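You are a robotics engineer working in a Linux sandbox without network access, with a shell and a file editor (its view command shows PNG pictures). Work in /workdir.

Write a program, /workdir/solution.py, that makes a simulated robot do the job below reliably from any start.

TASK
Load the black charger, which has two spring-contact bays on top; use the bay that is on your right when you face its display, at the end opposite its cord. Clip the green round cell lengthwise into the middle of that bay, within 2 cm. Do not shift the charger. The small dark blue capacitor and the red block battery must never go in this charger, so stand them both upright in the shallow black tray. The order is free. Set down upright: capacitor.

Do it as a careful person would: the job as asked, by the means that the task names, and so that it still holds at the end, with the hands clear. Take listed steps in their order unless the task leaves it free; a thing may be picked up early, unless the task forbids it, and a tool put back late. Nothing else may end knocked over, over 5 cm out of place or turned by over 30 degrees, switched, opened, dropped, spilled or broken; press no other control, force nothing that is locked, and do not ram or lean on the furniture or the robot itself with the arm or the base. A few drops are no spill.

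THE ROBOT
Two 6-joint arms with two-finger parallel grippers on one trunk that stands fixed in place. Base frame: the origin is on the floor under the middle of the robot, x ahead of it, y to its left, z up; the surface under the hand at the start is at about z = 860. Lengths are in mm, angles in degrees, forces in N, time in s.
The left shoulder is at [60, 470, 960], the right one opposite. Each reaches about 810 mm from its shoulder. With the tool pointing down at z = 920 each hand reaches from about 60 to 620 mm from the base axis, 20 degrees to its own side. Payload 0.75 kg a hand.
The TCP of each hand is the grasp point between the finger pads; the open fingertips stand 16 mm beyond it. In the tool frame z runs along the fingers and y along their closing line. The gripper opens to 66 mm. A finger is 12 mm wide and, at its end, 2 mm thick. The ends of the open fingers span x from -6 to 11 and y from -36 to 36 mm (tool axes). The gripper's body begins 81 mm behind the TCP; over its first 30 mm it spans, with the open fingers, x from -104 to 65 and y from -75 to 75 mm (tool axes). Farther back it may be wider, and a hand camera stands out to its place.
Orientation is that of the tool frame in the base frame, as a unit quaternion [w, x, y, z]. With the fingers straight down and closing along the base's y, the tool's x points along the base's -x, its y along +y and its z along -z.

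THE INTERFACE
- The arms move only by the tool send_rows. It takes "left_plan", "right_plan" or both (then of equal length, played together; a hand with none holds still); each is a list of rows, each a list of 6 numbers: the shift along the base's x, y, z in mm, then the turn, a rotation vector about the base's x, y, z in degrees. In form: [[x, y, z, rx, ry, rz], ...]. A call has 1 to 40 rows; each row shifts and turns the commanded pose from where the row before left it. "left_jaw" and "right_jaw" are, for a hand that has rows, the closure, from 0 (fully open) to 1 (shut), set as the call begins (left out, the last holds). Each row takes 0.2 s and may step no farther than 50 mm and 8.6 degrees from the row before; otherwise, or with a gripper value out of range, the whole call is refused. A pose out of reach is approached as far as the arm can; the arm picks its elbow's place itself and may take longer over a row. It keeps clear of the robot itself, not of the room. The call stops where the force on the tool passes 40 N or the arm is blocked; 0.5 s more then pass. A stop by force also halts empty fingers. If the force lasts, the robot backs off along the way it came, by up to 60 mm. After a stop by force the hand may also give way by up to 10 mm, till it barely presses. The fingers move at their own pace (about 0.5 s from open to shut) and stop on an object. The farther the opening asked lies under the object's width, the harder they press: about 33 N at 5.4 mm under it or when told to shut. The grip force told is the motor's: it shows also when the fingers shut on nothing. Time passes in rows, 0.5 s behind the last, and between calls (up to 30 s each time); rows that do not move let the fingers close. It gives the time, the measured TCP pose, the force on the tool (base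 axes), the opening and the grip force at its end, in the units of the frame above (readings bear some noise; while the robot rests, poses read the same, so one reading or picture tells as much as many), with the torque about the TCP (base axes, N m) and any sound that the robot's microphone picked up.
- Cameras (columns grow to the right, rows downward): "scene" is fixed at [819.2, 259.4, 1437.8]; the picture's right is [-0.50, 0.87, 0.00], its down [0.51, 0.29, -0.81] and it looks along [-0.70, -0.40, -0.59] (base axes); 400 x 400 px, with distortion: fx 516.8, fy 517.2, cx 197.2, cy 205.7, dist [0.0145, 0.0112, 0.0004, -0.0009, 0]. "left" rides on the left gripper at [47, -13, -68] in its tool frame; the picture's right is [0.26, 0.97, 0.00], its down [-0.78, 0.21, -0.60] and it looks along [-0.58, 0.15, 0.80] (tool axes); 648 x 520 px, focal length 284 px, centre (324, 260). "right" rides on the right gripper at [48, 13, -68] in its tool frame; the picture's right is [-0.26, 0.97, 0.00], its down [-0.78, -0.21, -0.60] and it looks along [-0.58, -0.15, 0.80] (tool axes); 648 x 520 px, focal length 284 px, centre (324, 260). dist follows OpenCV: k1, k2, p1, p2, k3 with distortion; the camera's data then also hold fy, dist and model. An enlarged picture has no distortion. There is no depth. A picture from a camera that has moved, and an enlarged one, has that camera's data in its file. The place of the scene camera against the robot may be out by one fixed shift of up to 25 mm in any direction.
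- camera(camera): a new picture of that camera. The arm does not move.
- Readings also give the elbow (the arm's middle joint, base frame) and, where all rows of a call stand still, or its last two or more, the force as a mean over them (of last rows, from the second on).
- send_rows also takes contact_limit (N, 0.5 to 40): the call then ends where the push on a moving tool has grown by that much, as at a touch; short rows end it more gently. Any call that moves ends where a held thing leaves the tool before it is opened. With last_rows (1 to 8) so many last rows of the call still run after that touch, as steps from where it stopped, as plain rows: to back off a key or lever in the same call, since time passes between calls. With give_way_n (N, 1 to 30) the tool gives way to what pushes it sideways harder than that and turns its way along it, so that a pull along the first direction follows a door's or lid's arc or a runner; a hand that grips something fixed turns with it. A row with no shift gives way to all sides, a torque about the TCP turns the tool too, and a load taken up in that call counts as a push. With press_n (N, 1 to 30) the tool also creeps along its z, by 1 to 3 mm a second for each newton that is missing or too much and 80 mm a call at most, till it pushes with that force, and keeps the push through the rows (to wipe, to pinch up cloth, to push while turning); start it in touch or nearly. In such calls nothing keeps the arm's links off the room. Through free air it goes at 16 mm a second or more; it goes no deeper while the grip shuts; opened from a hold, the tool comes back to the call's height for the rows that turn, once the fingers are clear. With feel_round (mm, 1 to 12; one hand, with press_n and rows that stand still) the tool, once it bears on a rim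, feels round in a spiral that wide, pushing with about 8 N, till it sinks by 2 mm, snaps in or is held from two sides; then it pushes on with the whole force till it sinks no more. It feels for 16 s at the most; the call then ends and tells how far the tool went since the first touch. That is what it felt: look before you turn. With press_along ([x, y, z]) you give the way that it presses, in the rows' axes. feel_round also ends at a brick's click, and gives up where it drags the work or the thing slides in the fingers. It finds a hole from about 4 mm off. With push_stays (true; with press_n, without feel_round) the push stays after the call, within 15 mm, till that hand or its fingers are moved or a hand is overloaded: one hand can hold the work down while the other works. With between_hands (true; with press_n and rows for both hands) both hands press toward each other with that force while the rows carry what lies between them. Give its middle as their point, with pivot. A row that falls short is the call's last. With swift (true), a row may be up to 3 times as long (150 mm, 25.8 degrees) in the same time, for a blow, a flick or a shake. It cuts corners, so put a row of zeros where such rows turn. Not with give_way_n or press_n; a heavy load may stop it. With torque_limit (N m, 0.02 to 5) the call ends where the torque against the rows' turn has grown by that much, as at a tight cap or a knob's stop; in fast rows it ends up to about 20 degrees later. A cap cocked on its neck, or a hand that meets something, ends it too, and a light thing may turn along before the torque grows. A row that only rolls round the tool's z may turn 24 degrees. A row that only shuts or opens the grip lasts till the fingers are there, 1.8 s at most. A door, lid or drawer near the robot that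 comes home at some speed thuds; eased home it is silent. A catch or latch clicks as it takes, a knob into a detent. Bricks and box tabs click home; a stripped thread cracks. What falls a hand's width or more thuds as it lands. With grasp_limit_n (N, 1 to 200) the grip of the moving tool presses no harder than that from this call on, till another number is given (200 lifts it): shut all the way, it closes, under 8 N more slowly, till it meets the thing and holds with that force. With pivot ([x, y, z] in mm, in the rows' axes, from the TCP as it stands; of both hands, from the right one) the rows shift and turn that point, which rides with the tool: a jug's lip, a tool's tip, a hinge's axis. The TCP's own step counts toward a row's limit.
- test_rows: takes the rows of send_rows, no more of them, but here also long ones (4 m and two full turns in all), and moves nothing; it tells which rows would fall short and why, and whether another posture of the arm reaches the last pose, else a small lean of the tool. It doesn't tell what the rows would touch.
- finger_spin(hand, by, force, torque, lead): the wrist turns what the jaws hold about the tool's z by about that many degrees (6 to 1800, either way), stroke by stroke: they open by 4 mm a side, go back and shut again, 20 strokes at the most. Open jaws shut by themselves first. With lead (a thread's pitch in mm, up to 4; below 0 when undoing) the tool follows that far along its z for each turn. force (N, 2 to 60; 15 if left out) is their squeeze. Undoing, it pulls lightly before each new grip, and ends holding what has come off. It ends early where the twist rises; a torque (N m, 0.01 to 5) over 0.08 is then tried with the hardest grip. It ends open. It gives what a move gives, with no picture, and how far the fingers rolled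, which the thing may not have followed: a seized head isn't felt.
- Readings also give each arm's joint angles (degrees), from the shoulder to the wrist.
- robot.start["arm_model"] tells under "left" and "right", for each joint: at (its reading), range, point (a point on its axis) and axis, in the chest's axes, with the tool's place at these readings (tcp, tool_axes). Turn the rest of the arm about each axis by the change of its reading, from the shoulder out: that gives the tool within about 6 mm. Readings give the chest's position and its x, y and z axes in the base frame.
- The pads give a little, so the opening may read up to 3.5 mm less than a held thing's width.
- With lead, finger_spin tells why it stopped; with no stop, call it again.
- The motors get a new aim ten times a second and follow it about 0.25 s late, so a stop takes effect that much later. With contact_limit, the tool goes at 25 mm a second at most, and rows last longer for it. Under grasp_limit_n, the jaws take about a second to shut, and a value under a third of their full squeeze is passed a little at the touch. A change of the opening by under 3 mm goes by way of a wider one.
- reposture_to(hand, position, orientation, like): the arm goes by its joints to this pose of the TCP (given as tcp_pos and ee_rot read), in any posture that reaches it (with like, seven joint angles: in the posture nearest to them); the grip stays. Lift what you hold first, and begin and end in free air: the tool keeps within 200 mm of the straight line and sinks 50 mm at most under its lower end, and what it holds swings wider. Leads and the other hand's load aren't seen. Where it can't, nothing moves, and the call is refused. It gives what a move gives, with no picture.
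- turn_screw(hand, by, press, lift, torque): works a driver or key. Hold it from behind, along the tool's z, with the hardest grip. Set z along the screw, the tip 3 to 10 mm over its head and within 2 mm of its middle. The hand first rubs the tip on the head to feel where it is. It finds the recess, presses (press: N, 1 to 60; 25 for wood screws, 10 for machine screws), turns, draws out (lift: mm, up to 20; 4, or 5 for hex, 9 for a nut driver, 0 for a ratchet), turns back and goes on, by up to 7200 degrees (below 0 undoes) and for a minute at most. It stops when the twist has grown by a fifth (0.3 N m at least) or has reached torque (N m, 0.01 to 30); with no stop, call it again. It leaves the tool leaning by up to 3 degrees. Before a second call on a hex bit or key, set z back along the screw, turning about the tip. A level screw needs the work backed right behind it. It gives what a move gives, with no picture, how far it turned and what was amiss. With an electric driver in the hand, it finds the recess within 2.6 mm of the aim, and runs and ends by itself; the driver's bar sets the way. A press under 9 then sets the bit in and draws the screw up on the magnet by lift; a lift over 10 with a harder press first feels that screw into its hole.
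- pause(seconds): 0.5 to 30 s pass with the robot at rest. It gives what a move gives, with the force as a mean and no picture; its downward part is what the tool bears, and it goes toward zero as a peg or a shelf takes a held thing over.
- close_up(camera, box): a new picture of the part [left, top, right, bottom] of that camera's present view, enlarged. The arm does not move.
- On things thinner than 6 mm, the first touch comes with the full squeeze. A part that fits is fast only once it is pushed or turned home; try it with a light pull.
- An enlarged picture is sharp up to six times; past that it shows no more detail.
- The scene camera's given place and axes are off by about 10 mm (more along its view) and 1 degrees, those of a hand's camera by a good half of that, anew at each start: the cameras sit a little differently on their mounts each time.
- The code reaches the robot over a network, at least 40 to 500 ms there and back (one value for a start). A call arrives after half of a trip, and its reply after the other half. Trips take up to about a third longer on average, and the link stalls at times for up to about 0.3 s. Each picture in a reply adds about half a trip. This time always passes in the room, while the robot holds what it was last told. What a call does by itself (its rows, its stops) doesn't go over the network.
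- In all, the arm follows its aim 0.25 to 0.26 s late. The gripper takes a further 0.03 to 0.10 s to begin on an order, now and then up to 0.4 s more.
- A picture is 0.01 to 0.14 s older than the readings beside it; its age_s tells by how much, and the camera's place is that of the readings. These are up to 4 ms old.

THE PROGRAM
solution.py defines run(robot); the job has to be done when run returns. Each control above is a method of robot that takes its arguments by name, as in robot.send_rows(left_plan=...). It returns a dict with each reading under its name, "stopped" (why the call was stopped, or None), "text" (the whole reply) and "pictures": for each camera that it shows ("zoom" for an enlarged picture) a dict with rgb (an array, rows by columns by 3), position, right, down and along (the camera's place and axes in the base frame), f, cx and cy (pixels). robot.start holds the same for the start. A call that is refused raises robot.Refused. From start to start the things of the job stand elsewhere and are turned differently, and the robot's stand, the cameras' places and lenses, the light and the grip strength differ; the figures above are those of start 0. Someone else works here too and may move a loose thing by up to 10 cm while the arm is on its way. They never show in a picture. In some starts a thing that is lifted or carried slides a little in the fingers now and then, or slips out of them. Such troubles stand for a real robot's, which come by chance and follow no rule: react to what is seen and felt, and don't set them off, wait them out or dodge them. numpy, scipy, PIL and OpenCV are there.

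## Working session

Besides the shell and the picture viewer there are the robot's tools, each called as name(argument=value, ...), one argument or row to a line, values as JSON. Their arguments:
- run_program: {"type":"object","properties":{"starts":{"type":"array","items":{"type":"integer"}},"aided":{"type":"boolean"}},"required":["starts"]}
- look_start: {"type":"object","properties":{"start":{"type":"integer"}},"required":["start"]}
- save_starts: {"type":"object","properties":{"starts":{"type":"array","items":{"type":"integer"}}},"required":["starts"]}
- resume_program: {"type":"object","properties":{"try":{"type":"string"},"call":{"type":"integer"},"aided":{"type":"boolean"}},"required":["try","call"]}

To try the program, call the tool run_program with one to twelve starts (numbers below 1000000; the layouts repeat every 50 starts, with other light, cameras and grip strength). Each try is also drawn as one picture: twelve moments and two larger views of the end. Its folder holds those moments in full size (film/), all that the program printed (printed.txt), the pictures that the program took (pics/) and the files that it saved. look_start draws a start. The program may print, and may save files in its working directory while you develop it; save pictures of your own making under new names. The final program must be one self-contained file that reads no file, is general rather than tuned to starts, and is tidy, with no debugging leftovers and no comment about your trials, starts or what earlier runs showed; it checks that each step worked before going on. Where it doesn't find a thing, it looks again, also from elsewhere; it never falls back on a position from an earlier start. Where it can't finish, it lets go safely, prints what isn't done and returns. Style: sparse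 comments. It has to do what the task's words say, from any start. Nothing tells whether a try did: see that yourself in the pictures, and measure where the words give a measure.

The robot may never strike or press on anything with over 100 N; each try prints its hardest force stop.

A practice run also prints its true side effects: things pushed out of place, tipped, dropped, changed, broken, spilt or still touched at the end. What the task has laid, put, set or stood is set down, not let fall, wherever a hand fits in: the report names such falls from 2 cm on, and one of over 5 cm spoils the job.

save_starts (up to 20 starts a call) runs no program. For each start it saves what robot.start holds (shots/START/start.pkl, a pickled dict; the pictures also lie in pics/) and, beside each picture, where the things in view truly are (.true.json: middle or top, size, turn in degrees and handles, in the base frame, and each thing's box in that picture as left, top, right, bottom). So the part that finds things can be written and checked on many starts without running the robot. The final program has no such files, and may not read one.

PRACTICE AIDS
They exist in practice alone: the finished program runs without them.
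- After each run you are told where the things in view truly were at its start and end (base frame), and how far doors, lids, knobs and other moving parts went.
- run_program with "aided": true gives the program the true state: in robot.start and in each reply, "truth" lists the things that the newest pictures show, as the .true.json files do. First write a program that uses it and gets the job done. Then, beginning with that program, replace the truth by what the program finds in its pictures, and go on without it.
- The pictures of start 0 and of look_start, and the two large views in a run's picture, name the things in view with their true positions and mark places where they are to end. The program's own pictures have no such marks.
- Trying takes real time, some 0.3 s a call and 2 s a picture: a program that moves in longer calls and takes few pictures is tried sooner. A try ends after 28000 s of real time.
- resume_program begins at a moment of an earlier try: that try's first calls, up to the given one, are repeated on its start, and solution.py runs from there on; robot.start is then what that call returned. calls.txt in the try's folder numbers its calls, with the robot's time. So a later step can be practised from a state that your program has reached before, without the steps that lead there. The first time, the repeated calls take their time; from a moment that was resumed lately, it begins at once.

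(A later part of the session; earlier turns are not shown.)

```bash
cd /workdir; wc -l src/*.py; cat src/10*.py src/20*.py
```

```text
   96 src/10_geom.py
  170 src/20_view.py
  201 src/30_arm.py
  158 src/40_fixtures.py
  197 src/50_things.py
  301 src/60_room.py
  189 src/70_plan.py
  300 src/80_job.py
 1612 total
"""Clips the green cell into the charger's right bay and stands the capacitor and the block battery in the tray."""
import functools
import itertools

import cv2
import numpy as np
from scipy.spatial.transform import Rotation

X, Y, Z = np.eye(3)
TABLE = 860.0
HANDS = ("left", "right")


class Trouble(Exception):
    pass


# ---------------------------------------------------------------- geometry

def unit(v):
    v = np.asarray(v, float)
    return v / np.maximum(np.linalg.norm(v, axis=-1, keepdims=True), 1e-12)


def turn(degrees):
    """Rotation matrix of a rotation vector in degrees."""
    v = np.radians(np.asarray(degrees, float))
    x, y, z = unit(v)
    angle, k = np.linalg.norm(v), np.array([[0, -z, y], [z, 0, -x], [-y, x, 0]])
    return np.eye(3) + np.sin(angle) * k + (1 - np.cos(angle)) * k @ k


def turn_of(matrix):
    return Rotation.from_matrix(matrix).as_rotvec(degrees=True)


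def angle_between(a, b):
    return np.degrees(np.arccos(np.clip(np.sum(unit(a) * unit(b), axis=-1), -1, 1)))


def turn_between(a, b):
    return turn(unit(np.cross(a, b)) * angle_between(a, b))


def heading(v):
    return np.degrees(np.arctan2(v[1], v[0]))


class Pose:
    def __init__(self, p=(0, 0, 0), R=np.eye(3)):
        self.p, self.R = np.array(p, float), np.array(R, float)

    def __matmul__(self, other):
        return Pose(self.R @ other.p + self.p, self.R @ other.R)

    def __call__(self, points):
        return np.asarray(points, float) @ self.R.T + self.p

    def inverse(self):
        return Pose(-self.R.T @ self.p, self.R.T)

    def moved(self, shift=(0, 0, 0), degrees=(0, 0, 0)):
        return Pose(self.p + shift, turn(degrees) @ self.R)

    def step_to(self, other):
        return np.r_[other.p - self.p, turn_of(other.R @ self.R.T)]


class Box:
    def __init__(self, pose, low, high):
        self.pose, self.low, self.high = pose, np.array(low, float), np.array(high, float)
        self.top = pose(box_corners(low, high))[:, 2].max()

    def distance(self, points):
        local = (points - self.pose.p) @ self.pose.R
        outside = local - np.clip(local, self.low, self.high)
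        return np.sqrt(np.einsum("...i,...i", outside, outside))


def level_grid(low, high, z, step):
    x, y = np.meshgrid(np.arange(low[0], high[0], step), np.arange(low[1], high[1], step))
    return np.dstack([x, y, np.full_like(x, z, dtype=float)])


def box_corners(low, high):
    return np.array(list(itertools.product(*zip(low, high))), float)


def ring(radius, z, count=24):
    a = np.linspace(0, 2 * np.pi, count, endpoint=False)
    return np.c_[radius * np.cos(a), radius * np.sin(a), np.full(count, z)]


def rounded_rectangle(half_x, half_y, radius, z):
    arc = ring(radius, z, 16) @ turn(Z * 11.25).T
    return arc + np.sign(arc) * [half_x - radius, half_y - radius, 0]


# ---------------------------------------------------------------- pictures

TABLE_TINT = np.exp([0.16, 0.0, -0.30])
MIXES = {"grey": (-2.0, 0, 1.5), "green": (-2.0, 2.0, 0), "light": (0.33, 0.33, 0.33), "faint": (0.9, 0.9, 0.9),
         "dark": (-0.5, -0.5, 0.25)}


def table_colour(rgb):
    log = np.log(rgb[::3, ::3].astype(np.float32) + 6)
    a, b = log[..., 0] - log[..., 1], log[..., 1] - log[..., 2]
    tan = (a > 0.02) & (a < 0.35) & (b > 0.14) & (b < 0.55) & (log[..., 1] > 4.2)
    return np.exp(np.median(log[tan], axis=0)) if tan.mean() > 0.03 else None


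def coloured(name, rgb):
    red, green, blue = np.moveaxis(np.log(rgb), -1, 0)
    a, b = red - green, green - blue
    return {"green": lambda: (a < -0.2) & (b > 0.08) & (b < 0.75),
            "red": lambda: (a > 0.45) & (b < 0.5),
            "blue": lambda: (b < -0.14) & (a > -0.22) & (a < 0.15) & (green < -0.35),
            "pale": lambda: (np.abs(a) < 0.16) & (np.abs(b - 0.04) < 0.14) & (green > -0.55),
            "grey": lambda: ((a + b < 0.24) | (green < -0.95)) & (a < 0.3) & (a > -0.15) & (b > -0.2),
            "bench": lambda: (a > -0.02) & (a < 0.4) & (a + b > 0.24) & (green > -0.9)}[name]()


def camera_pose(picture):
    axes = np.transpose([picture[name] for name in ("right", "down", "along")])
    return Pose(picture["position"], Rotation.from_matrix(axes).as_matrix())


class View:
    """A picture, white-balanced on the bench top, with its camera's pose."""

    def __init__(self, picture, pose, table):
        self.pose, self.f = pose, picture["f"]
        self.centre = np.array([picture["cx"], picture["cy"]], float)
        rgb = picture["rgb"]
        if "dist" in picture:
            lens = np.array([[self.f, 0, self.centre[0]], [0, self.f, self.centre[1]], [0, 0, 1]])
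            rgb = cv2.undistort(rgb, lens, np.array(picture["dist"], float))
        seen = table_colour(rgb)
        level = table[1] if seen is None else seen[1]
        gain = TABLE_TINT * table[1] / table / level
        self.rgb = (cv2.GaussianBlur(rgb.astype(np.float32), (0, 0), 0.8) + 6) * gain.astype(np.float32)
        self.size = np.array(rgb.shape[1::-1])
        self.hidden = np.zeros(rgb.shape[:2], np.uint8)

    def project(self, points):
        v = (np.asarray(points, float) - self.pose.p) @ self.pose.R
        return v[..., :2] / np.maximum(v[..., 2:], 1.0) * self.f + self.centre

    def ray(self, pixels):
        v = (np.asarray(pixels, float) - self.centre) / self.f
        return np.concatenate([v, np.ones_like(v[..., :1])], axis=-1) @ self.pose.R.T

    def on_level(self, pixels, z):
        ray = self.ray(pixels)
        return self.pose.p + ray * (z - self.pose.p[2]) / np.minimum(ray[..., 2:], -1e-3)

    def scale(self, point):
        """Pixels per mm at a point."""
        return self.f / max((point - self.pose.p) @ self.pose.R[:, 2], 1.0)

    def channel(self, name):
        if name == "red":
            return np.minimum(2 * np.log(self.rgb[..., 0] / self.rgb[..., 1]), 1.3)
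        return self.rgb @ np.float32(MIXES[name])

    def mask(self, name):
        return coloured(name, self.rgb)

    def detail(self):
        light = np.log(self.channel("light") + 0.1)
        return np.abs(cv2.GaussianBlur(light, (0, 0), 1.5) - cv2.GaussianBlur(light, (0, 0), 4))

    def sample(self, image, pixels, outside=np.nan):
        xy = np.float32(pixels - 0.5)
        return cv2.remap(np.float32(image), xy[..., 0], xy[..., 1], cv2.INTER_LINEAR, borderValue=outside)

    def sees(self, points):
        pixels = self.project(np.atleast_2d(points))
        return self.sample(self.hidden, pixels[None], 1)[0] == 0

    def shows_whole(self, pixels):
        around = cv2.convexHull(pixels) + np.float32(ring(10, 0, 8)[:, :2])
        return not self.sample(self.hidden, around, 1).any()

    def silhouette(self, points, margin=0.0):
        hull = cv2.convexHull(np.int32(np.clip(self.project(points), -4000, 4000)))
        image = cv2.fillConvexPoly(np.zeros_like(self.hidden), hull, 1)
        if margin >= 0.5:
            cv2.polylines(image, [hull], True, 1, int(2 * margin))
        return image

    def hide(self, points, margin=0.0):
        self.hidden |= self.silhouette(points, margin)


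def along(a, b, channel, inside, spacing=3.0, trim=1.0):
    """Sample points on a straight edge; the channel is high towards `inside`, or has any step if that is None."""
    a, b = np.array(a, float), np.array(b, float)
    length, way = np.linalg.norm(b - a), unit(b - a)
    count = max(1, round((length - 2 * trim) / spacing))
    return [(a + way * (trim + (length - 2 * trim) * (i + 0.5) / count), way, channel, inside) for i in range(count)]


def outline(points, eye, channel, spacing=3.0):
    middle = points.mean(axis=0)
    view = (points - eye) @ turn_between(Z, unit(middle - eye))
    hull = points[cv2.convexHull(np.float32(1000 * view[:, :2] / view[:, 2:]), returnPoints=False)[:, 0]]
    samples = []
    for a, b in zip(hull, np.roll(hull, 1, axis=0)):
        samples += along(a, b, channel, middle, spacing / np.linalg.norm(np.cross(unit(b - a), unit(a - eye))), 0)
    return samples


def find_edges(view, pose, samples, reach, least):
    """For each sample, the nearest strong step across its edge: model points, normals, pixels found, number visible."""
    points, ways = (np.array([s[i] for s in samples]) for i in (0, 1))
    signed = np.array([s[3] is not None for s in samples])
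    inside = np.array([s[0] if s[3] is None else s[3] for s in samples])
    channels = np.array([s[2] for s in samples])
    pixels = view.project(pose(points))
    normals = unit(view.project(pose(points + 0.1 * ways)) - pixels) @ [[0, -1], [1, 0]]
    normals[np.sum(normals * (view.project(pose(points + 0.02 * (inside - points))) - pixels), axis=1) > 0] *= -1
    offsets = np.arange(-reach - 2, reach + 2.01, 0.5)
    lines = pixels[:, None] + offsets[None, :, None] * normals[:, None]
    profile = np.zeros(lines.shape[:2], np.float32)
    for name in set(channels):
        profile[channels == name] = view.sample(view.channel(name), lines[channels == name])
    profile[view.sample(view.hidden, lines, 1) > 0] = np.nan
    steps, offsets = profile[:, :-6] - profile[:, 6:], offsets[3:-3]
    visible = np.isfinite(steps[:, len(offsets) // 2])
    steps = np.nan_to_num(np.where(signed[:, None], steps, np.abs(steps)))
    score = np.sqrt(np.maximum(steps, 0)) * (1 - 0.4 * (offsets / offsets[-1]) ** 2)
    best = score.argmax(axis=1)
    peak = steps[np.arange(len(best)), best]
    weight = np.maximum(steps - 0.6 * peak[:, None], 0) * (np.abs(offsets - offsets[best, None]) <= 2.5)
    found = pixels + normals * (weight @ offsets / np.maximum(weight.sum(axis=1), 1e-9))[:, None]
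    good = visible & (peak > least) & (best > 0) & (best < len(offsets) - 1)
    return points[good], normals[good], found[good], visible.sum()


class Fit:
    def __init__(self, pose, share=0.0, count=0, information=np.zeros((6, 6))):
        self.pose, self.share, self.count, self.information = pose, share, count, information


def fit_edges(view, pose, model, spread, reaches, least=0.1):
    """Moves a model onto the picture's edges; `spread` is the doubt in its pose (mm, degrees), `reaches` in mm."""
    start, prior = pose, np.diag(1 / np.square(spread)) if np.ndim(spread) == 1 else np.linalg.inv(spread)
    for reach in reaches:
        reach = max(reach * view.scale(pose.p), 2.0)
        points, normals, found, visible = find_edges(view, pose, model(pose.inverse()(view.pose.p)), reach, least)
        if len(points) < 8:
            return Fit(start)
        for width in (max(reach / share, 1.0) for share in (1, 1.5, 2, 3, 4)):
            def miss(trial):
                return np.sum((view.project(trial(points)) - found) * normals, axis=1)
            error = miss(pose)
            slopes = np.array([miss(pose.moved(d[:3], d[3:])) - error for d in 0.01 * np.eye(6)]).T / 0.01
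            weight = 1 / (1 + (error / width) ** 2) ** 2 / (3 + width)
            information = slopes.T @ (slopes * weight[:, None])
            step = -np.linalg.solve(information + prior, slopes.T @ (weight * error) + prior @ start.step_to(pose))
            pose = pose.moved(step[:3], step[3:])
    count = int(np.sum(np.abs(error) < max(1.5, 0.42 * view.scale(pose.p))))
    return Fit(pose, count / max(visible, 1), count, information)
```

```bash
cd /workdir; cat src/30*.py src/70*.py
```

```text
# ---------------------------------------------------------------- arms

JOINTS = [0, 1, 3, 4, 5, 6]
DOWN = turn(Y * 180)
TIP_AT = np.array([3.5, 0.0, 17.0])
FULL_OPENING = 66.0
LONGEST_STRETCH = 583.0
STIFFNESS = np.radians([100, 265, 227, 40, 50, 15]) * 1000


def finger(opening, side, height=62.0):
    """Corners of one finger in the tip frame, whose origin lies between the fingertips."""
    return np.array([(x, side * (opening / 2 + y), -h) for h in (0, height)
                     for x in (5 + 0.194 * h, -5 - 0.353 * h) for y in (0.1 * h, 1.6 + 0.457 * h)])


def knuckle(opening, side):
    section = np.vstack([ring(19, 0, 12)[:, :2] + [2, -66], [[-40, -55], [-40, -100]]])
    return np.array([(x, side * (opening / 2 + y), z) for x, z in section for y in (11, 66)])


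class Arm:
    """Kinematics and motion of one arm. Poses are true poses of the tip frame; joint angles are as read."""

    def __init__(self, robot, name):
        self.robot, self.name, self.sign = robot, name, 1 if name == "left" else -1
        model = robot.start["arm_model"][name]
        chest = Pose(robot.start["chest position"], np.transpose(robot.start["chest axes"]))
        self.at, self.range = np.array(model["at"])[JOINTS], np.array(model["range"])[JOINTS]
        self.pivots = chest(np.array(model["point"])[JOINTS])
        self.axes = unit(np.array(model["axis"])[JOINTS] @ chest.R.T)
        self.rest = chest @ Pose(model["tcp"], Rotation.from_matrix(np.transpose(model["tool_axes"])).as_matrix())
        self.shoulder, self.waist_sign = self.pivots[1], np.sign(self.axes[0, 2])
        self.roll_sign = np.sign(self.axes[5] @ self.rest.R[:, 2])
        self.errors = np.zeros(12)
        self.play_side, self.push, self.halted = np.zeros(6), np.zeros(3), None
        self.load, self.held = None, None
        self.read(robot.start)
        self.mount = self.tip.inverse() @ camera_pose(robot.start["pictures"][name])

    def read(self, reply):
        w, x, y, z = reply[self.name + "_ee_rot"]
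        pose = Pose(reply[self.name + "_tcp_pos"], Rotation.from_quat([x, y, z, w]).as_matrix())
        self.q = self.invert(pose, np.array(reply[self.name + "_joint angles"])[JOINTS])
        self.opening = reply[self.name + "_grip_width"]

    def chain(self, q):
        link, axes, pivots = Pose(), [], []
        for axis, pivot, angle in zip(self.axes, self.pivots, q - self.at):
            axes.append(link.R @ axis)
            pivots.append(link(pivot))
            rotation = turn(axis * angle)
            link = link @ Pose(pivot - rotation @ pivot, rotation)
        return link @ self.rest, np.array(axes), np.array(pivots)

    def invert(self, goal, q):
        for _ in range(30):
            pose, axes, pivots = self.chain(q)
            miss = pose.step_to(goal) * [1, 1, 1, 3, 3, 3]
            if np.abs(miss).max() < 0.01:
                break
            slopes = np.vstack([np.radians(np.cross(axes, pose.p - pivots)).T, 3 * axes.T])
            step = np.linalg.solve(slopes.T @ slopes + 1e-3 * np.eye(6), slopes.T @ miss)
            q = q + step * min(1, 20 / np.abs(step).max())
        return q

    def tip_at(self, q, errors=None):
        errors = self.errors if errors is None else errors
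        return self.chain(q + errors[:6])[0] @ Pose(TIP_AT + errors[6:9], turn(errors[9:]))

    @property
    def tip(self):
        return self.tip_at(self.q)

    def solve(self, pose, seed=None):
        """Joint angles for a tip pose, or None where the arm can't take it."""
        tcp = pose @ Pose(TIP_AT + self.errors[6:9], turn(self.errors[9:])).inverse()
        if seed is None:
            seed = np.array([self.waist_sign * heading(tcp.p - self.shoulder), 15, 75, 0, 80, 0])
            seed[5] = turn_of(self.chain(seed)[0].R.T @ tcp.R)[2] * self.roll_sign
            q = self.invert(tcp, seed) - self.errors[:6]
            q[5] = (q[5] + 180) % 360 - 180
        else:
            q = self.invert(tcp, seed + self.errors[:6]) - self.errors[:6]
        exact = np.abs(self.tip_at(q).step_to(pose)).max() < 0.5
        return q if exact and np.all(q > self.range[:, 0] + 4) and np.all(q < self.range[:, 1] - 4) else None

    def posture(self, positions, rotations):
        """For tip poses: the distance from shoulder to wrist, the wrist's bend, and how far it is rolled either way."""
        pointing = rotations[..., 2]
        span = positions - pointing * (200 + TIP_AT[2]) - self.shoulder
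        stretch = np.linalg.norm(span, axis=-1)
        upper, lower = (np.linalg.norm(self.pivots[2] - self.pivots[end]) for end in (1, 4))
        droop = np.arccos(np.clip((lower ** 2 + stretch ** 2 - upper ** 2) / (2 * lower * stretch), -1, 1))[..., None]
        forearm = np.cos(droop) * unit(span) + np.sin(droop) * unit(np.cross(span, np.cross(span, Z)))
        roll = angle_between(np.cross(forearm, pointing), rotations[..., 1])
        return stretch, angle_between(forearm, pointing) - self.errors[4], roll

    def above(self, pose, height, way=Z):
        """A pose raised by a height along a way; drawn in or leant back where the arm couldn't take it otherwise."""
        limit = max(self.posture(pose.p, pose.R)[0], LONGEST_STRETCH - 10)
        pose, inward = pose.moved(way * height / way[2]), unit((self.shoulder - pose.p) * [1, 1, 0])
        pose = pose.moved(1.08 * max(self.posture(pose.p, pose.R)[0] - limit, 0) * inward)
        for _ in range(20):
            if self.posture(pose.p, pose.R)[1] > 120:
                pose = pose.moved(degrees=np.cross(Z, inward))
        return pose

    def backed(self, pose, height):
        return self.above(pose, height, pose.R[:, 2])

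    def aim(self, q, side, push):
        """The command that holds the joints at q against their sag and friction while the tip pushes with a force."""
        pose, axes, pivots = self.chain(q)
        wrist, hand = (-np.cross(axes, lever)[:, 2] for lever in ((pivots[4] - pivots) / 100, pose.R[:, 2]))
        sag = wrist * [0, 0.25, 0.16, 0, 0, 0] + hand * [0, 0.35, 0, 0.75, 0.72, 0]
        play = np.array([0.14, 0.52 + 0.14 * wrist[1], 0.42, 0.12, 0.28, 0.12])
        strain = np.cross(axes, pose(TIP_AT) - pivots) @ push / STIFFNESS
        return self.chain(q - sag + side * play + strain)[0]

    def line(self, q, goal, speed, bend=np.zeros(3)):
        """Joint angles along a line to a tip pose, one set for each row; the wrist rolls the way its range allows."""
        start = self.tip_at(q)
        end = self.solve(goal, q if np.linalg.norm(start.step_to(goal)[3:]) < 30 else None)
        if end is None:
            raise Trouble(f"the {self.name} hand can't reach {goal.p.round()}")
        roll = turn_of((turn_between(start.R[:, 2], goal.R[:, 2]) @ start.R).T @ goal.R)[2]
        by_joints = (end[5] - q[5]) * self.roll_sign - (end[0] - q[0]) * self.waist_sign
        roll += 360 * round((by_joints - roll) / 360)
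        lean = turn_of(goal.R @ turn(-Z * roll) @ start.R.T)
        rows = max(np.linalg.norm(goal.p - start.p + 3 * bend) / (0.2 * speed), (abs(roll) + np.linalg.norm(lean)) / 7)
        shares = np.linspace(0, 1, int(rows) + 2)[1:]
        if rows > 1:
            shares = np.r_[shares[0] / 3, shares[:-1], 1 - shares[0] / 3, 1]
        path = [q]
        for t in shares:
            point = start.p + t * (goal.p - start.p + 4 * (1 - t) * bend)
            step = self.solve(Pose(point, turn(t * lean) @ start.R @ turn(Z * t * roll)), path[-1])
            if step is None:
                return [q + t * (end - q) for t in shares]
            path.append(step)
        return path[1:]

    def send(self, rows, **options):
        reply = self.robot.send_rows(**{self.name + "_plan": [[float(v) for v in row] for row in rows]}, **options)
        self.read(reply)
        return reply

    def play(self, path, push=np.zeros(3), aimed=None, **options):
        """Sends a path of joint angles as rows; along it the tip's push goes over to the given force (N).

        `aimed` are the joint angles last aimed at, for a hand that something keeps from getting there."""
        q, side = self.q if aimed is None else aimed, self.play_side
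        command, rows = self.halted or self.aim(q, side, self.push), []
        for point, force in zip(path, np.linspace(self.push, push, len(path) + 1)[1:]):
            side = np.where(np.abs(point - q) > 0.04, np.sign(point - q), side)
            target, q = self.aim(point, side, force), point
            step = command.step_to(target)
            parts = int(max(np.linalg.norm(step[:3]) / 49, np.linalg.norm(step[3:]) / 8.5)) + 1
            rows += [step / parts] * parts
            command = target
        self.play_side, self.push, self.halted = side, push, None
        for first in range(0, len(rows), 40):
            stopped = self.send(rows[first:first + 40], **options)["stopped"]
            if stopped:
                self.play_side, self.push, self.halted = np.zeros(6), np.zeros(3), self.chain(self.q)[0]
                raise Trouble(f"the {self.name} hand was stopped: {stopped}")

    def move(self, *goals, speed=150.0, **options):
        path = [self.q]
        for goal in goals:
            path += self.line(path[-1], goal, speed)
        self.play(path[1:], **options)

    def nudge(self, miss, weights):
        """One small correction, by those joints that spoil it least with their friction."""
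        _, axes, pivots = self.chain(self.q)
        slopes = np.vstack([np.radians(np.cross(axes, self.tip.p - pivots)).T, axes.T]) * weights[:, None]
        choices = []
        for moving in itertools.product((0, 1), repeat=6):
            used = slopes * moving
            step = np.linalg.solve(used.T @ used + 0.01 * np.eye(6), used.T @ miss)
            scatter = np.where(step * self.play_side > 0, 0.05, [0.1, 0.2, 0.25, 0.12, 0.15, 0.12])
            choices.append((np.sum((miss - used @ step) ** 2) + np.sum((used * scatter) ** 2), step))
        self.play([self.q + min(choices, key=lambda choice: choice[0])[1]])

    def settle(self, goal, within, tries, vertical=0.7):
        """Corrects what the soft joints left over; `vertical` is how much the height counts."""
        weights = np.array([1, 1, vertical, 0.5, 0.5, 0.5])
        for _ in range(tries):
            miss = self.tip.step_to(goal) * weights
            if np.linalg.norm(miss) > within:
                self.nudge(miss, weights)

    def jaw(self, opening):
        return {self.name + "_jaw": float(np.clip(1 - opening / FULL_OPENING, 0, 1))}

    def grip(self, opening, rows=1, **options):
        self.send([np.zeros(6)] * rows, **self.jaw(opening), **options)


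# ---------------------------------------------------------------- planning

def hand_points(arm, opening):
    fingers = [(x, side * (opening / 2 + y), -h) for side in (1, -1) for h in (0, 5, 11, 18, 26, 34, 42, 50)
               for x in np.linspace(-5 - 0.353 * h, 5 + 0.194 * h, 3) for y in (0.1 * h, 2 + 0.457 * h)]
    knuckles = [(x, side * (opening / 2 + y), z) for side in (1, -1) for y in (30, 62)
                for x, z in ((-20, -55), (2, -48), (20, -62))]
    body = level_grid((-107, -75), (62, 76), -98, 1)[::30, ::28].reshape(-1, 3)
    camera = arm.mount(level_grid((-22, -22), (23, 23), 0, 22).reshape(-1, 3))
    return np.array(fingers), np.vstack([knuckles, body, camera])


class Site:
    """Poses that a thing may take on one surface, in each of its symmetric turns, with a cost for choosing each."""

    def __init__(self, kind, floor, thing, choices):
        self.kind, self.floor = kind, floor
        self.positions = np.array([pose.p for pose, _ in choices for _ in thing.turns])
        self.rotations = np.array([pose.R @ spin for pose, _ in choices for spin in thing.turns])
        self.costs = np.repeat([float(cost) for _, cost in choices], len(thing.turns))


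class Planner:
    """Chooses hand, grasp and route for one thing, among the obstacles known at this moment."""

    def __init__(self, room, thing):
        self.room, self.thing, self.heights = room, thing, room.heights()
        self.others = [Box(t.pose, t.low, t.high) for t in room.things if t is not thing and t.pose is not None]
        self.boxes = self.others + room.tray.walls() + room.charger.contacts() + [room.charger.box]

    def clearance(self, points, floor=TABLE):
        gaps = [box.distance(points).min(axis=-1) for box in self.boxes if box.top > floor + 5]
        return np.min(gaps + [np.full(len(points), 99)], axis=0)

    def in_clutter(self, points, margin=0.0):
        heights = self.room.clutter.read(self.heights, points)
        return (heights > 0) & (points[..., 2] < TABLE + heights + margin)

    def crowding(self, site, fingers, rest):
        """What it costs that the hand comes close to things; infinite where it would touch."""
        gap = np.minimum(self.clearance(fingers, site.floor), self.clearance(rest, site.floor) - 4)
        air = np.minimum(fingers[..., 2].min(axis=1), rest[..., 2].min(axis=1) - 5) - site.floor
        cost = (np.maximum(12 - gap, 0) / 5) ** 2 + 0.3 * np.maximum(2 - air, 0)
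        cost += 0.12 * self.in_clutter(np.hstack([fingers, rest])).sum(axis=1)
        if site.kind == "here":
            cost += 1.4 * np.any(self.in_clutter(fingers, 6) & (fingers[..., 2] < TABLE + 12), axis=1)
        return np.where((gap < 2) | (air < -0.6), np.inf, cost)

    def rate(self, arm, site, hold, opening):
        """Tip positions and rotations for a hold on each of a site's poses, with their costs."""
        positions, rotations = site.positions + site.rotations @ hold.p, site.rotations @ hold.R
        (stretch, bend, roll), lean = arm.posture(positions, rotations), angle_between(rotations[..., 2], -Z)
        cost = site.costs + (np.maximum(stretch - 545, 0) / 22) ** 2 + (np.maximum(bend - 100, 0) / 10) ** 2
        cost += (lean / 25) ** 2 + (rotations[:, 2, 1] / 0.2) ** 2 * (site.kind == "bay")
        if site.kind == "here":
            repeats = sum(np.sum(rotations * tried, axis=(1, 2)) > 2.8 for tried in self.thing.approaches)
            cost += 2 * np.maximum(repeats - 2, 0)
        reserve = 0 if arm.load else 1
        cost[(stretch < 270) | (stretch > LONGEST_STRETCH - 6 * reserve * (site.kind == "tray"))] = np.inf
        cost[(lean > 58 - 6 * reserve) | (bend < 12) | (bend > 119 - 4 * reserve) | (roll > 156)] = np.inf
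        usable = np.isfinite(cost)
        if usable.any():
            parts = [positions[usable, None] + part @ rotations[usable].transpose(0, 2, 1)
                     for part in hand_points(arm, opening)]
            cost[usable] += self.crowding(site, *parts)
        if arm.load:
            cost += 0.6 * (np.linalg.norm((positions - arm.tip.p)[:, :2], axis=1) > 8)
        swing = angle_between(rotations[..., 0], arm.tip.R[:, 0])
        return positions, rotations, cost + np.minimum(swing / 60, 0.25 + swing / 500)

    def best(self, arm, site, hold, opening):
        positions, rotations, costs = self.rate(arm, site, hold, opening)
        for index in np.argsort(costs)[:6]:
            pose = Pose(positions[index], rotations[index])
            if np.isfinite(costs[index]) and arm.solve(pose) is not None:
                return pose, costs[index]
        return None, np.inf

    def here(self):
        pose, room = self.thing.pose, self.room
        floors = [f.floor for f in (room.tray, room.charger) if f.covers(pose.p) and pose.p[2] > f.floor - 3]
        floor = min(max(floors + [TABLE]), self.thing.bottom(pose) + 6 * bool(floors))
        return Site("here", floor, self.thing, [(pose, 0)])

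    def resting(self, point, rotation, floor):
        return Pose((point[0], point[1], floor - self.thing.bottom(Pose(R=rotation))), rotation)

    def goal(self):
        charger, tray = self.room.charger, self.room.tray
        if isinstance(self.thing, Cell):
            choices = [(charger.in_bay(rise, 14), cost) for rise, cost in ((8, 0), (10, 1.5))]
            return Site("bay", charger.floor + 2, self.thing, choices)
        choices = []
        for x, y in itertools.product((-46, -32, 0, 32, 46), (-18, 0, 18)):
            point = tray.pose((x, y, 0))
            gap = min([box.distance(point) for box in self.others] + [99])
            cost = abs(y) / 15 + abs(abs(x) - 32) / 16 + max(60 - gap, 0) / 10 if gap > 28 else np.inf
            choices += [(self.resting(point, rotation, tray.floor), cost) for rotation in self.thing.stances]
        choices.sort(key=lambda choice: choice[1])
        return Site("tray", tray.floor, self.thing, choices[:4 * len(self.thing.stances)])

    def bench(self):
        grid = self.room.clutter.points[0]
        free = cv2.distanceTransform(np.uint8(self.heights == 0), cv2.DIST_L2, 5) * self.room.clutter.step
        free = np.min([free] + [box.distance(grid) for box in self.boxes + [self.room.tray.box]], axis=0)
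        reach = np.max([np.linalg.norm((grid - arm.shoulder)[..., :2], axis=-1) for arm in self.room.arms], axis=0)
        cost = (np.maximum(75 - free, 0) / 22) ** 2 + (np.maximum(reach - 520, 0) / 30) ** 2
        cost[free < 30] = np.inf
        if isinstance(self.thing, Cell):
            rotations = [turn(Z * yaw) @ self.room.charger.seated.R for yaw in range(-60, 61, 15)]
        elif self.thing.upright:
            rotations = self.thing.stances
        else:
            axis = self.thing.pose.R[:, 2]
            levelled = turn_between(axis, axis * ([1, 1, 0] if abs(axis[2]) < 0.9 else Z)) @ self.thing.pose.R
            rotations = self.thing.stances + [turn(Z * yaw) @ levelled for yaw in range(0, 360, 30)]
        choices = []
        for _ in range(4):
            best = np.unravel_index(cost.argmin(), cost.shape)
            choices += [(self.resting(grid[best], rotation, TABLE), cost[best] / 2) for rotation in rotations]
            cost[np.linalg.norm(grid - grid[best], axis=-1) < 45] = np.inf
        return Site("bench", TABLE, self.thing, choices)

    def plan(self):
        """Hand, grasp, tip pose and the site to go to: the goal, or a place on the bench for a new grasp."""
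        thing, here, goal = self.thing, self.here(), self.goal()

        @functools.cache
        def take(arm, grasp):
            return self.best(arm, here, grasp.pose, grasp.opening)

        def leave(arm, grasp, site):
            return self.best(arm, site, grasp.pose, grasp.width + 5)[1] + grasp.cost

        finish = {way: leave(*way, goal) for way in itertools.product(self.room.arms, thing.grasps)}
        options = [(take(*way)[1] + finish[way], way, goal) for way in finish]
        detour = 4 + 3 * thing.relays
        if min(option[0] for option in options) > detour + 1:
            relay = self.relay(finish)
            for grasp, arm in itertools.product(thing.grasps + thing.last_resorts, self.room.arms):
                cheapest, least = min(option[0] for option in options), detour + grasp.cost + relay.costs.min()
                if least < cheapest and least + take(arm, grasp)[1] < cheapest:
                    options.append((take(arm, grasp)[1] + detour + leave(arm, grasp, relay), (arm, grasp), relay))
        cost, way, site = min(options, key=lambda option: option[0])
        if not np.isfinite(cost):
            raise Trouble(f"no hand has a safe way to move the {thing.name}")
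        return *way, take(*way)[0], site

    def relay(self, finish):
        """Places on the bench, each with the cost of going on from there; `finish` is that of each grasp's end."""
        site, turns = self.bench(), len(self.thing.turns)
        onward = np.full(len(site.costs), np.inf)
        for arm, grasp in sorted(finish, key=finish.get):
            if finish[arm, grasp] < min(min(finish.values()) + 8, onward.max()):
                onward = np.minimum(onward, self.rate(arm, site, grasp.pose, grasp.opening)[2] + finish[arm, grasp])
        site.costs = np.repeat(onward.reshape(-1, turns).min(axis=1), turns)
        return site

    def plan_press(self):
        seat = Site("bay", self.room.charger.floor, self.thing, [(self.room.charger.seated, 0)])
        options = [(arm, *self.best(arm, seat, hold, STRADDLE))
                   for arm in self.room.arms for hold in self.thing.straddles]
        arm, tip, _ = min(options, key=lambda option: option[2] - (option[0] is self.room.busy))
        if tip is None:
            raise Trouble("no hand can press the cell home")
        return arm, tip

    def route(self, arm, held, goal):
        """The raised ends and the sideways bend of a carry: low, and with only the cell over the charger."""
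        start, charger = arm.tip, self.room.charger
        load = held(np.vstack([self.thing.body, self.thing.paint[::3]]))
        points = np.vstack([load, *hand_points(arm, arm.opening)])
        shares, aside, options = np.linspace(0, 1, 24), unit(np.cross(goal.p - start.p, Z)), []
        turned = np.array([points @ (turn(start.step_to(goal)[3:] * t) @ start.R).T for t in shares])
        halfway = turn_between(start.R[:, 2], start.R[:, 2] + goal.R[:, 2]) @ start.R
        for bend, height in itertools.product((0, -40, 40, -80, 80, -120, 120), (18, 28, 38, 48, 58, 70, 85)):
            ends = [arm.above(pose, max(TABLE + height - pose(load)[:, 2].min(), least))
                    for pose, least in ((start, 0), (goal, 12))]
            track = np.linspace(ends[0].p, ends[1].p, len(shares)) + np.outer(4 * shares * (1 - shares), aside * bend)
            swept = track[:, None] + turned
            cost = height / 25 + abs(bend) / 60 + (np.maximum(14 - self.clearance(swept), 0).max() / 3) ** 2
            cost += 1.5 * self.in_clutter(swept, 10).any(axis=1).sum() ** 0.5
            cost += 50 * (arm.posture(track[12], halfway)[0] > LONGEST_STRETCH)
            if not isinstance(self.thing, Cell):
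                cost += (np.maximum(50 - charger.box.distance(track[3:] * [1, 1, 0] + Z * TABLE), 0).max() / 12) ** 2
            options.append((cost, *ends, aside * bend))
        return min(options, key=lambda option: option[0])[1:]
```

```bash
cd /workdir; cat src/80*.py
```

```text
# ---------------------------------------------------------------- the job

ROUNDS, ATTEMPTS = 5, 5


class Job:
    def __init__(self, robot):
        self.room, self.troubled = Room(robot), False
        self.done = dict.fromkeys(self.room.things, False)

    def fixture_for(self, thing):
        return self.room.charger if isinstance(thing, Cell) else self.room.tray

    def over_bay(self, thing):
        """Whether it is the cell, lying plus to plus along the right bay, clipped in or not."""
        charger = self.room.charger
        offset = (thing.pose.p - charger.seated.p) @ charger.pose.R
        aligned = angle_between(thing.pose.R[:, 2], charger.seated.R[:, 2]) < 25
        return isinstance(thing, Cell) and aligned and np.all(np.abs(offset) < (5, 7, 10))

    def rise(self, cell):
        """How far the cell's higher end stands above its seat."""
        return cell.pose.p[2] + 22 * abs(cell.pose.R[2, 2]) - self.room.charger.seated.p[2]

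    def arrived(self, thing):
        if isinstance(thing, Cell):
            return thing.clipped and self.over_bay(thing) and self.rise(thing) < 7
        return thing.set_down and thing.upright and self.room.tray.covers(thing.pose.p, -10)

    def inspect(self, thing):
        room, fixture = self.room, self.fixture_for(thing)
        if thing.pose is None or not fixture.covers(thing.pose.p):
            room.search(thing)
            if not fixture.covers(thing.pose.p, 15):
                return
        arm = room.busy
        near = arm and np.linalg.norm(arm.tip.p - thing.pose.p) < 140
        if near and room.sight(arm, fixture, fixture.pose.p) and room.spot(arm, thing):
            return
        arm = room.nearest_arm(fixture.pose.p)
        for yaw in (0, -70, 65):
            if room.view_fixture(arm, fixture, fixture.pose.p, yaw, 185) and room.spot(arm, thing):
                return
        room.find_fixture(arm, fixture)
        room.search(thing)

    def confirm(self, arm, thing, grasp, within, with_others=False):
        """The tip pose for a grasp after a new look, or None if the thing isn't where it was."""
        room, before = self.room, thing.pose
        view = room.look(arm)
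        if not room.spot(arm, thing, view):
            room.search(thing)
            return None
        if with_others:
            room.spot_others(arm, thing, view)
        planner = Planner(room, thing)
        tip, _ = planner.best(arm, planner.here(), grasp.pose, grasp.opening)
        stayed = np.linalg.norm(thing.pose.p - before.p) < within
        return tip if tip and stayed and angle_between(tip.R[:, 1], arm.tip.R[:, 1]) < 25 else None

    def reach(self, thing):
        """Puts an open hand round the thing, looking twice on the way; returns hand, grasp and the site to go to."""
        room = self.room
        for _ in range(6):
            arm, grasp, tip, site = Planner(room, thing).plan()
            thing.approaches.append(tip.R)
            room.travel(arm, arm.backed(tip, 75))
            tip = self.confirm(arm, thing, grasp, 18, with_others=True)
            if tip is None:
                continue
            clear = thing.pose(thing.body)[:, 2].max() + 9 - tip.p[2]
            arm.move(arm.backed(tip, clear), **arm.jaw(grasp.opening))
            tip = self.confirm(arm, thing, grasp, 6)
            if tip is not None:
                arm.settle(arm.backed(tip, clear), 1.5, 3, vertical=0.3)
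                arm.move(tip, speed=50)
                arm.settle(tip, 1.3, 3)
                return arm, grasp, site
        raise Trouble(f"the {thing.name} never showed twice in the same place")

    def take(self, thing):
        arm, grasp, site = self.reach(thing)
        arm.grip(0, rows=3)
        if abs(arm.opening + 1.2 - grasp.width) > 3.5:
            raise Trouble(f"the fingers closed to {arm.opening:.0f} mm on the {thing.name}")
        self.touched(arm)
        held = arm.tip.inverse() @ thing.pose
        arm.load, arm.held = thing, Pose(held.p * [1, 0, 1], held.R)
        thing.approaches, thing.presses = [], 0
        thing.felt_home = thing.clipped = thing.set_down = False
        arm.move(arm.above(arm.tip, 15), speed=60)
        self.check_hold(arm)
        return arm, site

    def check_hold(self, arm):
        """Makes sure that the load is still between the fingers, and measures how it sits there."""
        room, thing, fits = self.room, arm.load, []
        if arm.opening < 8:
            raise Trouble(f"the {thing.name} slipped out of the fingers")
        view = room.look(arm)
        for slide in (0, 7, 14, 20):
            guess = arm.held.moved(-slide * arm.tip.R[2] * [1, 0, 1])
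            close = room.zoom(view, arm.tip(guess(thing.body)), 12, at_load=True)
            close.pose = arm.mount
            fit = fit_edges(close, guess, thing.edges, [4, 0.7, 4, 2, 8, 2], [5, 3, 1.5, 1])
            fits.append((fit.share * (fit.count > 12) - slide / 150, fit.pose))
            if fits[-1][0] > 0.85:
                break
        score, pose = max(fits, key=lambda fit: fit[0])
        if score > 0.6:
            arm.held = pose
        return view

    def target(self, arm, site):
        planner = Planner(self.room, arm.load)
        site = site if site.kind == "bench" else planner.goal()
        for tilt in (0, 5, -5):
            tip, _ = planner.best(arm, site, arm.held.moved(degrees=Y * tilt).inverse(), arm.opening + 6)
            if tip is not None:
                return planner, tip
        raise Trouble(f"the {arm.name} hand can't set the {arm.load.name} down as it holds it")

    def carry(self, arm, site):
        """Brings the load over a site and checks both; returns the tip pose that leaves it there."""
        room, fixture = self.room, self.fixture_for(arm.load)
        (planner, tip), found = self.target(arm, site), site.kind == "bench"
        for _ in range(4):
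            first, last, bend = planner.route(arm, arm.held, tip)
            path = arm.line(arm.q, first, 80)
            arm.play(path + arm.line(path[-1], last, 100, bend))
            there = site.kind != "bench" and room.sight(arm, fixture, fixture.pose.p) or found
            if not there:
                room.find_fixture(arm, fixture)
                found = True
            room.spot_others(arm, arm.load, self.check_hold(arm))
            before, (planner, tip) = tip, self.target(arm, site)
            if there and np.linalg.norm(tip.p - before.p) < 12 and angle_between(tip.R[:, 0], before.R[:, 0]) < 20:
                return tip
        raise Trouble(f"the place for the {arm.load.name} keeps changing")

    def deliver(self, arm, site):
        thing, tip = arm.load, self.carry(arm, site)
        if site.kind == "bay":
            # The plus end has to be down in the bay before it slides up to its contact.
            hover, *steps = (tip.moved(self.room.charger.pose.R @ (0, y, z))
                             for y, z in ((-2, 7), (-1, 2.5), (-0.5, -0.5), (2.6, -1)))
            arm.move(hover, speed=50)
            arm.settle(hover, 0.8, 5, vertical=0.2)
            for step in steps:
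                arm.move(step, speed=30)
        else:
            arm.move(tip.moved(Z * 9), speed=60)
            arm.settle(tip.moved(Z * 9), 2.5, 2, vertical=0.3)
            arm.move(tip.moved(-Z * 2.5), speed=30)
        thing.pose, thing.set_down = arm.tip @ arm.held, True
        thing.relays += site.kind == "bench"
        self.let_go(arm, 5 if site.kind == "bay" else 10)

    def touched(self, arm):
        for fixture in (self.room.charger, self.room.tray):
            if fixture.covers(arm.tip.p, 20):
                self.room.unsettle(fixture)

    def let_go(self, arm, gap):
        arm.load = None
        self.touched(arm)
        arm.grip(arm.opening + gap, rows=2)
        arm.move(arm.backed(arm.tip, 32), speed=60)
        arm.move(arm.backed(arm.tip, 35), **arm.jaw(FULL_OPENING))

    def see_in_bay(self, arm, cell):
        room = self.room
        if not (room.sight(arm, room.charger, room.charger.pose.p) and room.spot(arm, cell) and self.over_bay(cell)):
            raise Trouble("the cell doesn't show in the bay")

    def press(self, cell):
        """Pushes both ends of the cell down, the higher one first, with a fingertip on either side of its back."""
        room, felt_before = self.room, cell.felt_home
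        arm, middle = Planner(room, cell).plan_press()
        hold = room.charger.seated.inverse() @ middle
        room.travel(arm, arm.backed(middle, 60))
        self.see_in_bay(arm, cell)
        seated, slope = room.charger.seated, cell.pose.R[2, 2]
        high = seated.R[:, 2] * np.copysign(1, slope)
        pushes = [(high, np.clip(cell.pose.p[2] + 14 * abs(slope) - seated.p[2], 0, 9)), (-high, 0)]
        cell.felt_home = all([self.push_home(arm, (seated @ hold).moved(14 * end), -end, rise) for end, rise in pushes])
        cell.clipped = cell.felt_home and felt_before
        arm.move(arm.backed(middle, 60), **arm.jaw(FULL_OPENING))
        self.see_in_bay(arm, cell)
        cell.clipped |= cell.felt_home and self.rise(cell) < 3.3

    def push_home(self, arm, home, inward, rise):
        """Pushes harder and harder, and towards the cell's middle; tells whether the tips came to rest at `home`."""
        arm.move(home.moved(Z * 15), speed=60, **arm.jaw(STRADDLE))
        arm.settle(home.moved(Z * 15), 1.0, 4, vertical=0.2)
        path = arm.line(arm.q, home.moved(Z * rise), 30)
        try:
            arm.play(path)
            for force in range(4, 20, 3):
                rise = min(rise, max(arm.tip.p[2] - home.p[2], 0))
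                path += arm.line(path[-1], home.moved(Z * rise), 60)[-1:]
                arm.play(path[-1:] * 2, push=force * (0.25 * inward - Z), aimed=path[-2])
                if arm.tip.p[2] < home.p[2] + 1.5 or arm.opening > STRADDLE + 3.5:
                    break
            left = arm.tip.p[2] - home.p[2]
            arm.play(path[-1:] * 2, aimed=path[-1])
        except Trouble:
            left = arm.tip.p[2] - home.p[2]
        self.touched(arm)
        arm.move(arm.above(arm.tip, home.p[2] + 16 - arm.tip.p[2]), speed=40, **arm.jaw(STRADDLE + 7))
        return -3.5 < left < 1.5

    def recover(self):
        arm = self.room.busy
        if arm is None:
            return
        arm.send([np.zeros(6)] * 2)
        if arm.load and arm.opening > 8:
            try:
                return self.deliver(arm, Planner(self.room, arm.load).bench())
            except Trouble as trouble:
                print(trouble)
            arm.send([np.zeros(6)] * 2)
        if arm.load and arm.opening > 8:
            self.lower_load(arm)
        if arm.tip.p[2] < CRUISE - 15:
            self.let_go(arm, 8)
        arm.load = None

    def lower_load(self, arm):
        room, pose = self.room, arm.tip @ arm.held
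        floor = max([TABLE] + [fixture.floor for fixture in (room.tray, room.charger) if fixture.covers(pose.p)])
        arm.move(arm.tip.moved(Z * (floor - 2 - arm.load.bottom(pose))), speed=30)

    def attempt(self, step, *arguments):
        """Clears up any earlier trouble, then runs a step; tells whether that went through."""
        try:
            if self.troubled:
                self.recover()
            self.troubled = False
            step(*arguments)
            return True
        except Exception as trouble:
            print(trouble)
            # A failed recovery is repeated only while something is still held.
            self.troubled = not self.troubled or any(arm.load for arm in self.room.arms)
            return False

    def check(self, thing):
        self.done[thing] = False
        self.inspect(thing)
        self.done[thing] = self.arrived(thing)

    def worth_pressing(self, cell):
        """A cell on top of the spring's tab is laid anew at once, one on top of the plus contact after one press."""
        on_tab, on_contact = self.room.charger.pose.inverse()(cell.pose.p)[1] < -3, cell.pose.R[2, 2] > 0.05
        limit = 3 if cell.felt_home else 0 if on_tab else 1 if on_contact else 2
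        return self.over_bay(cell) and cell.presses < limit

    def advance(self, thing):
        if self.worth_pressing(thing):
            thing.presses += 1
            self.press(thing)
        else:
            self.deliver(*self.take(thing))

    def finish(self, thing):
        """Works on a thing until a look shows it where it belongs; tells whether the first look already did."""
        for count in range(ATTEMPTS + 1):
            if not self.attempt(self.check, thing):
                break
            if self.done[thing]:
                return count == 0
            if count < ATTEMPTS:
                self.attempt(self.advance, thing)
        return False

    def survey(self):
        self.room.calibrate()
        for thing in self.room.things[::-1]:
            self.attempt(self.room.search, thing)

    def work(self):
        """Goes over the three things till a whole round finds nothing to do; a failed round starts from scratch."""
        for _ in range(ROUNDS):
            surveyed = all(self.done.values()) or self.attempt(self.survey)
            if surveyed and all([self.finish(thing) for thing in self.room.things]):
                break


def run(robot):
    job = Job(robot)
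    job.work()
    for _ in range(2):
        if job.room.busy:
            job.attempt(job.room.park, job.room.busy)
    for thing, done in job.done.items():
        print(f"{'Done' if done else 'NOT done'}: the {thing.name} in the {job.fixture_for(thing).name}")
```

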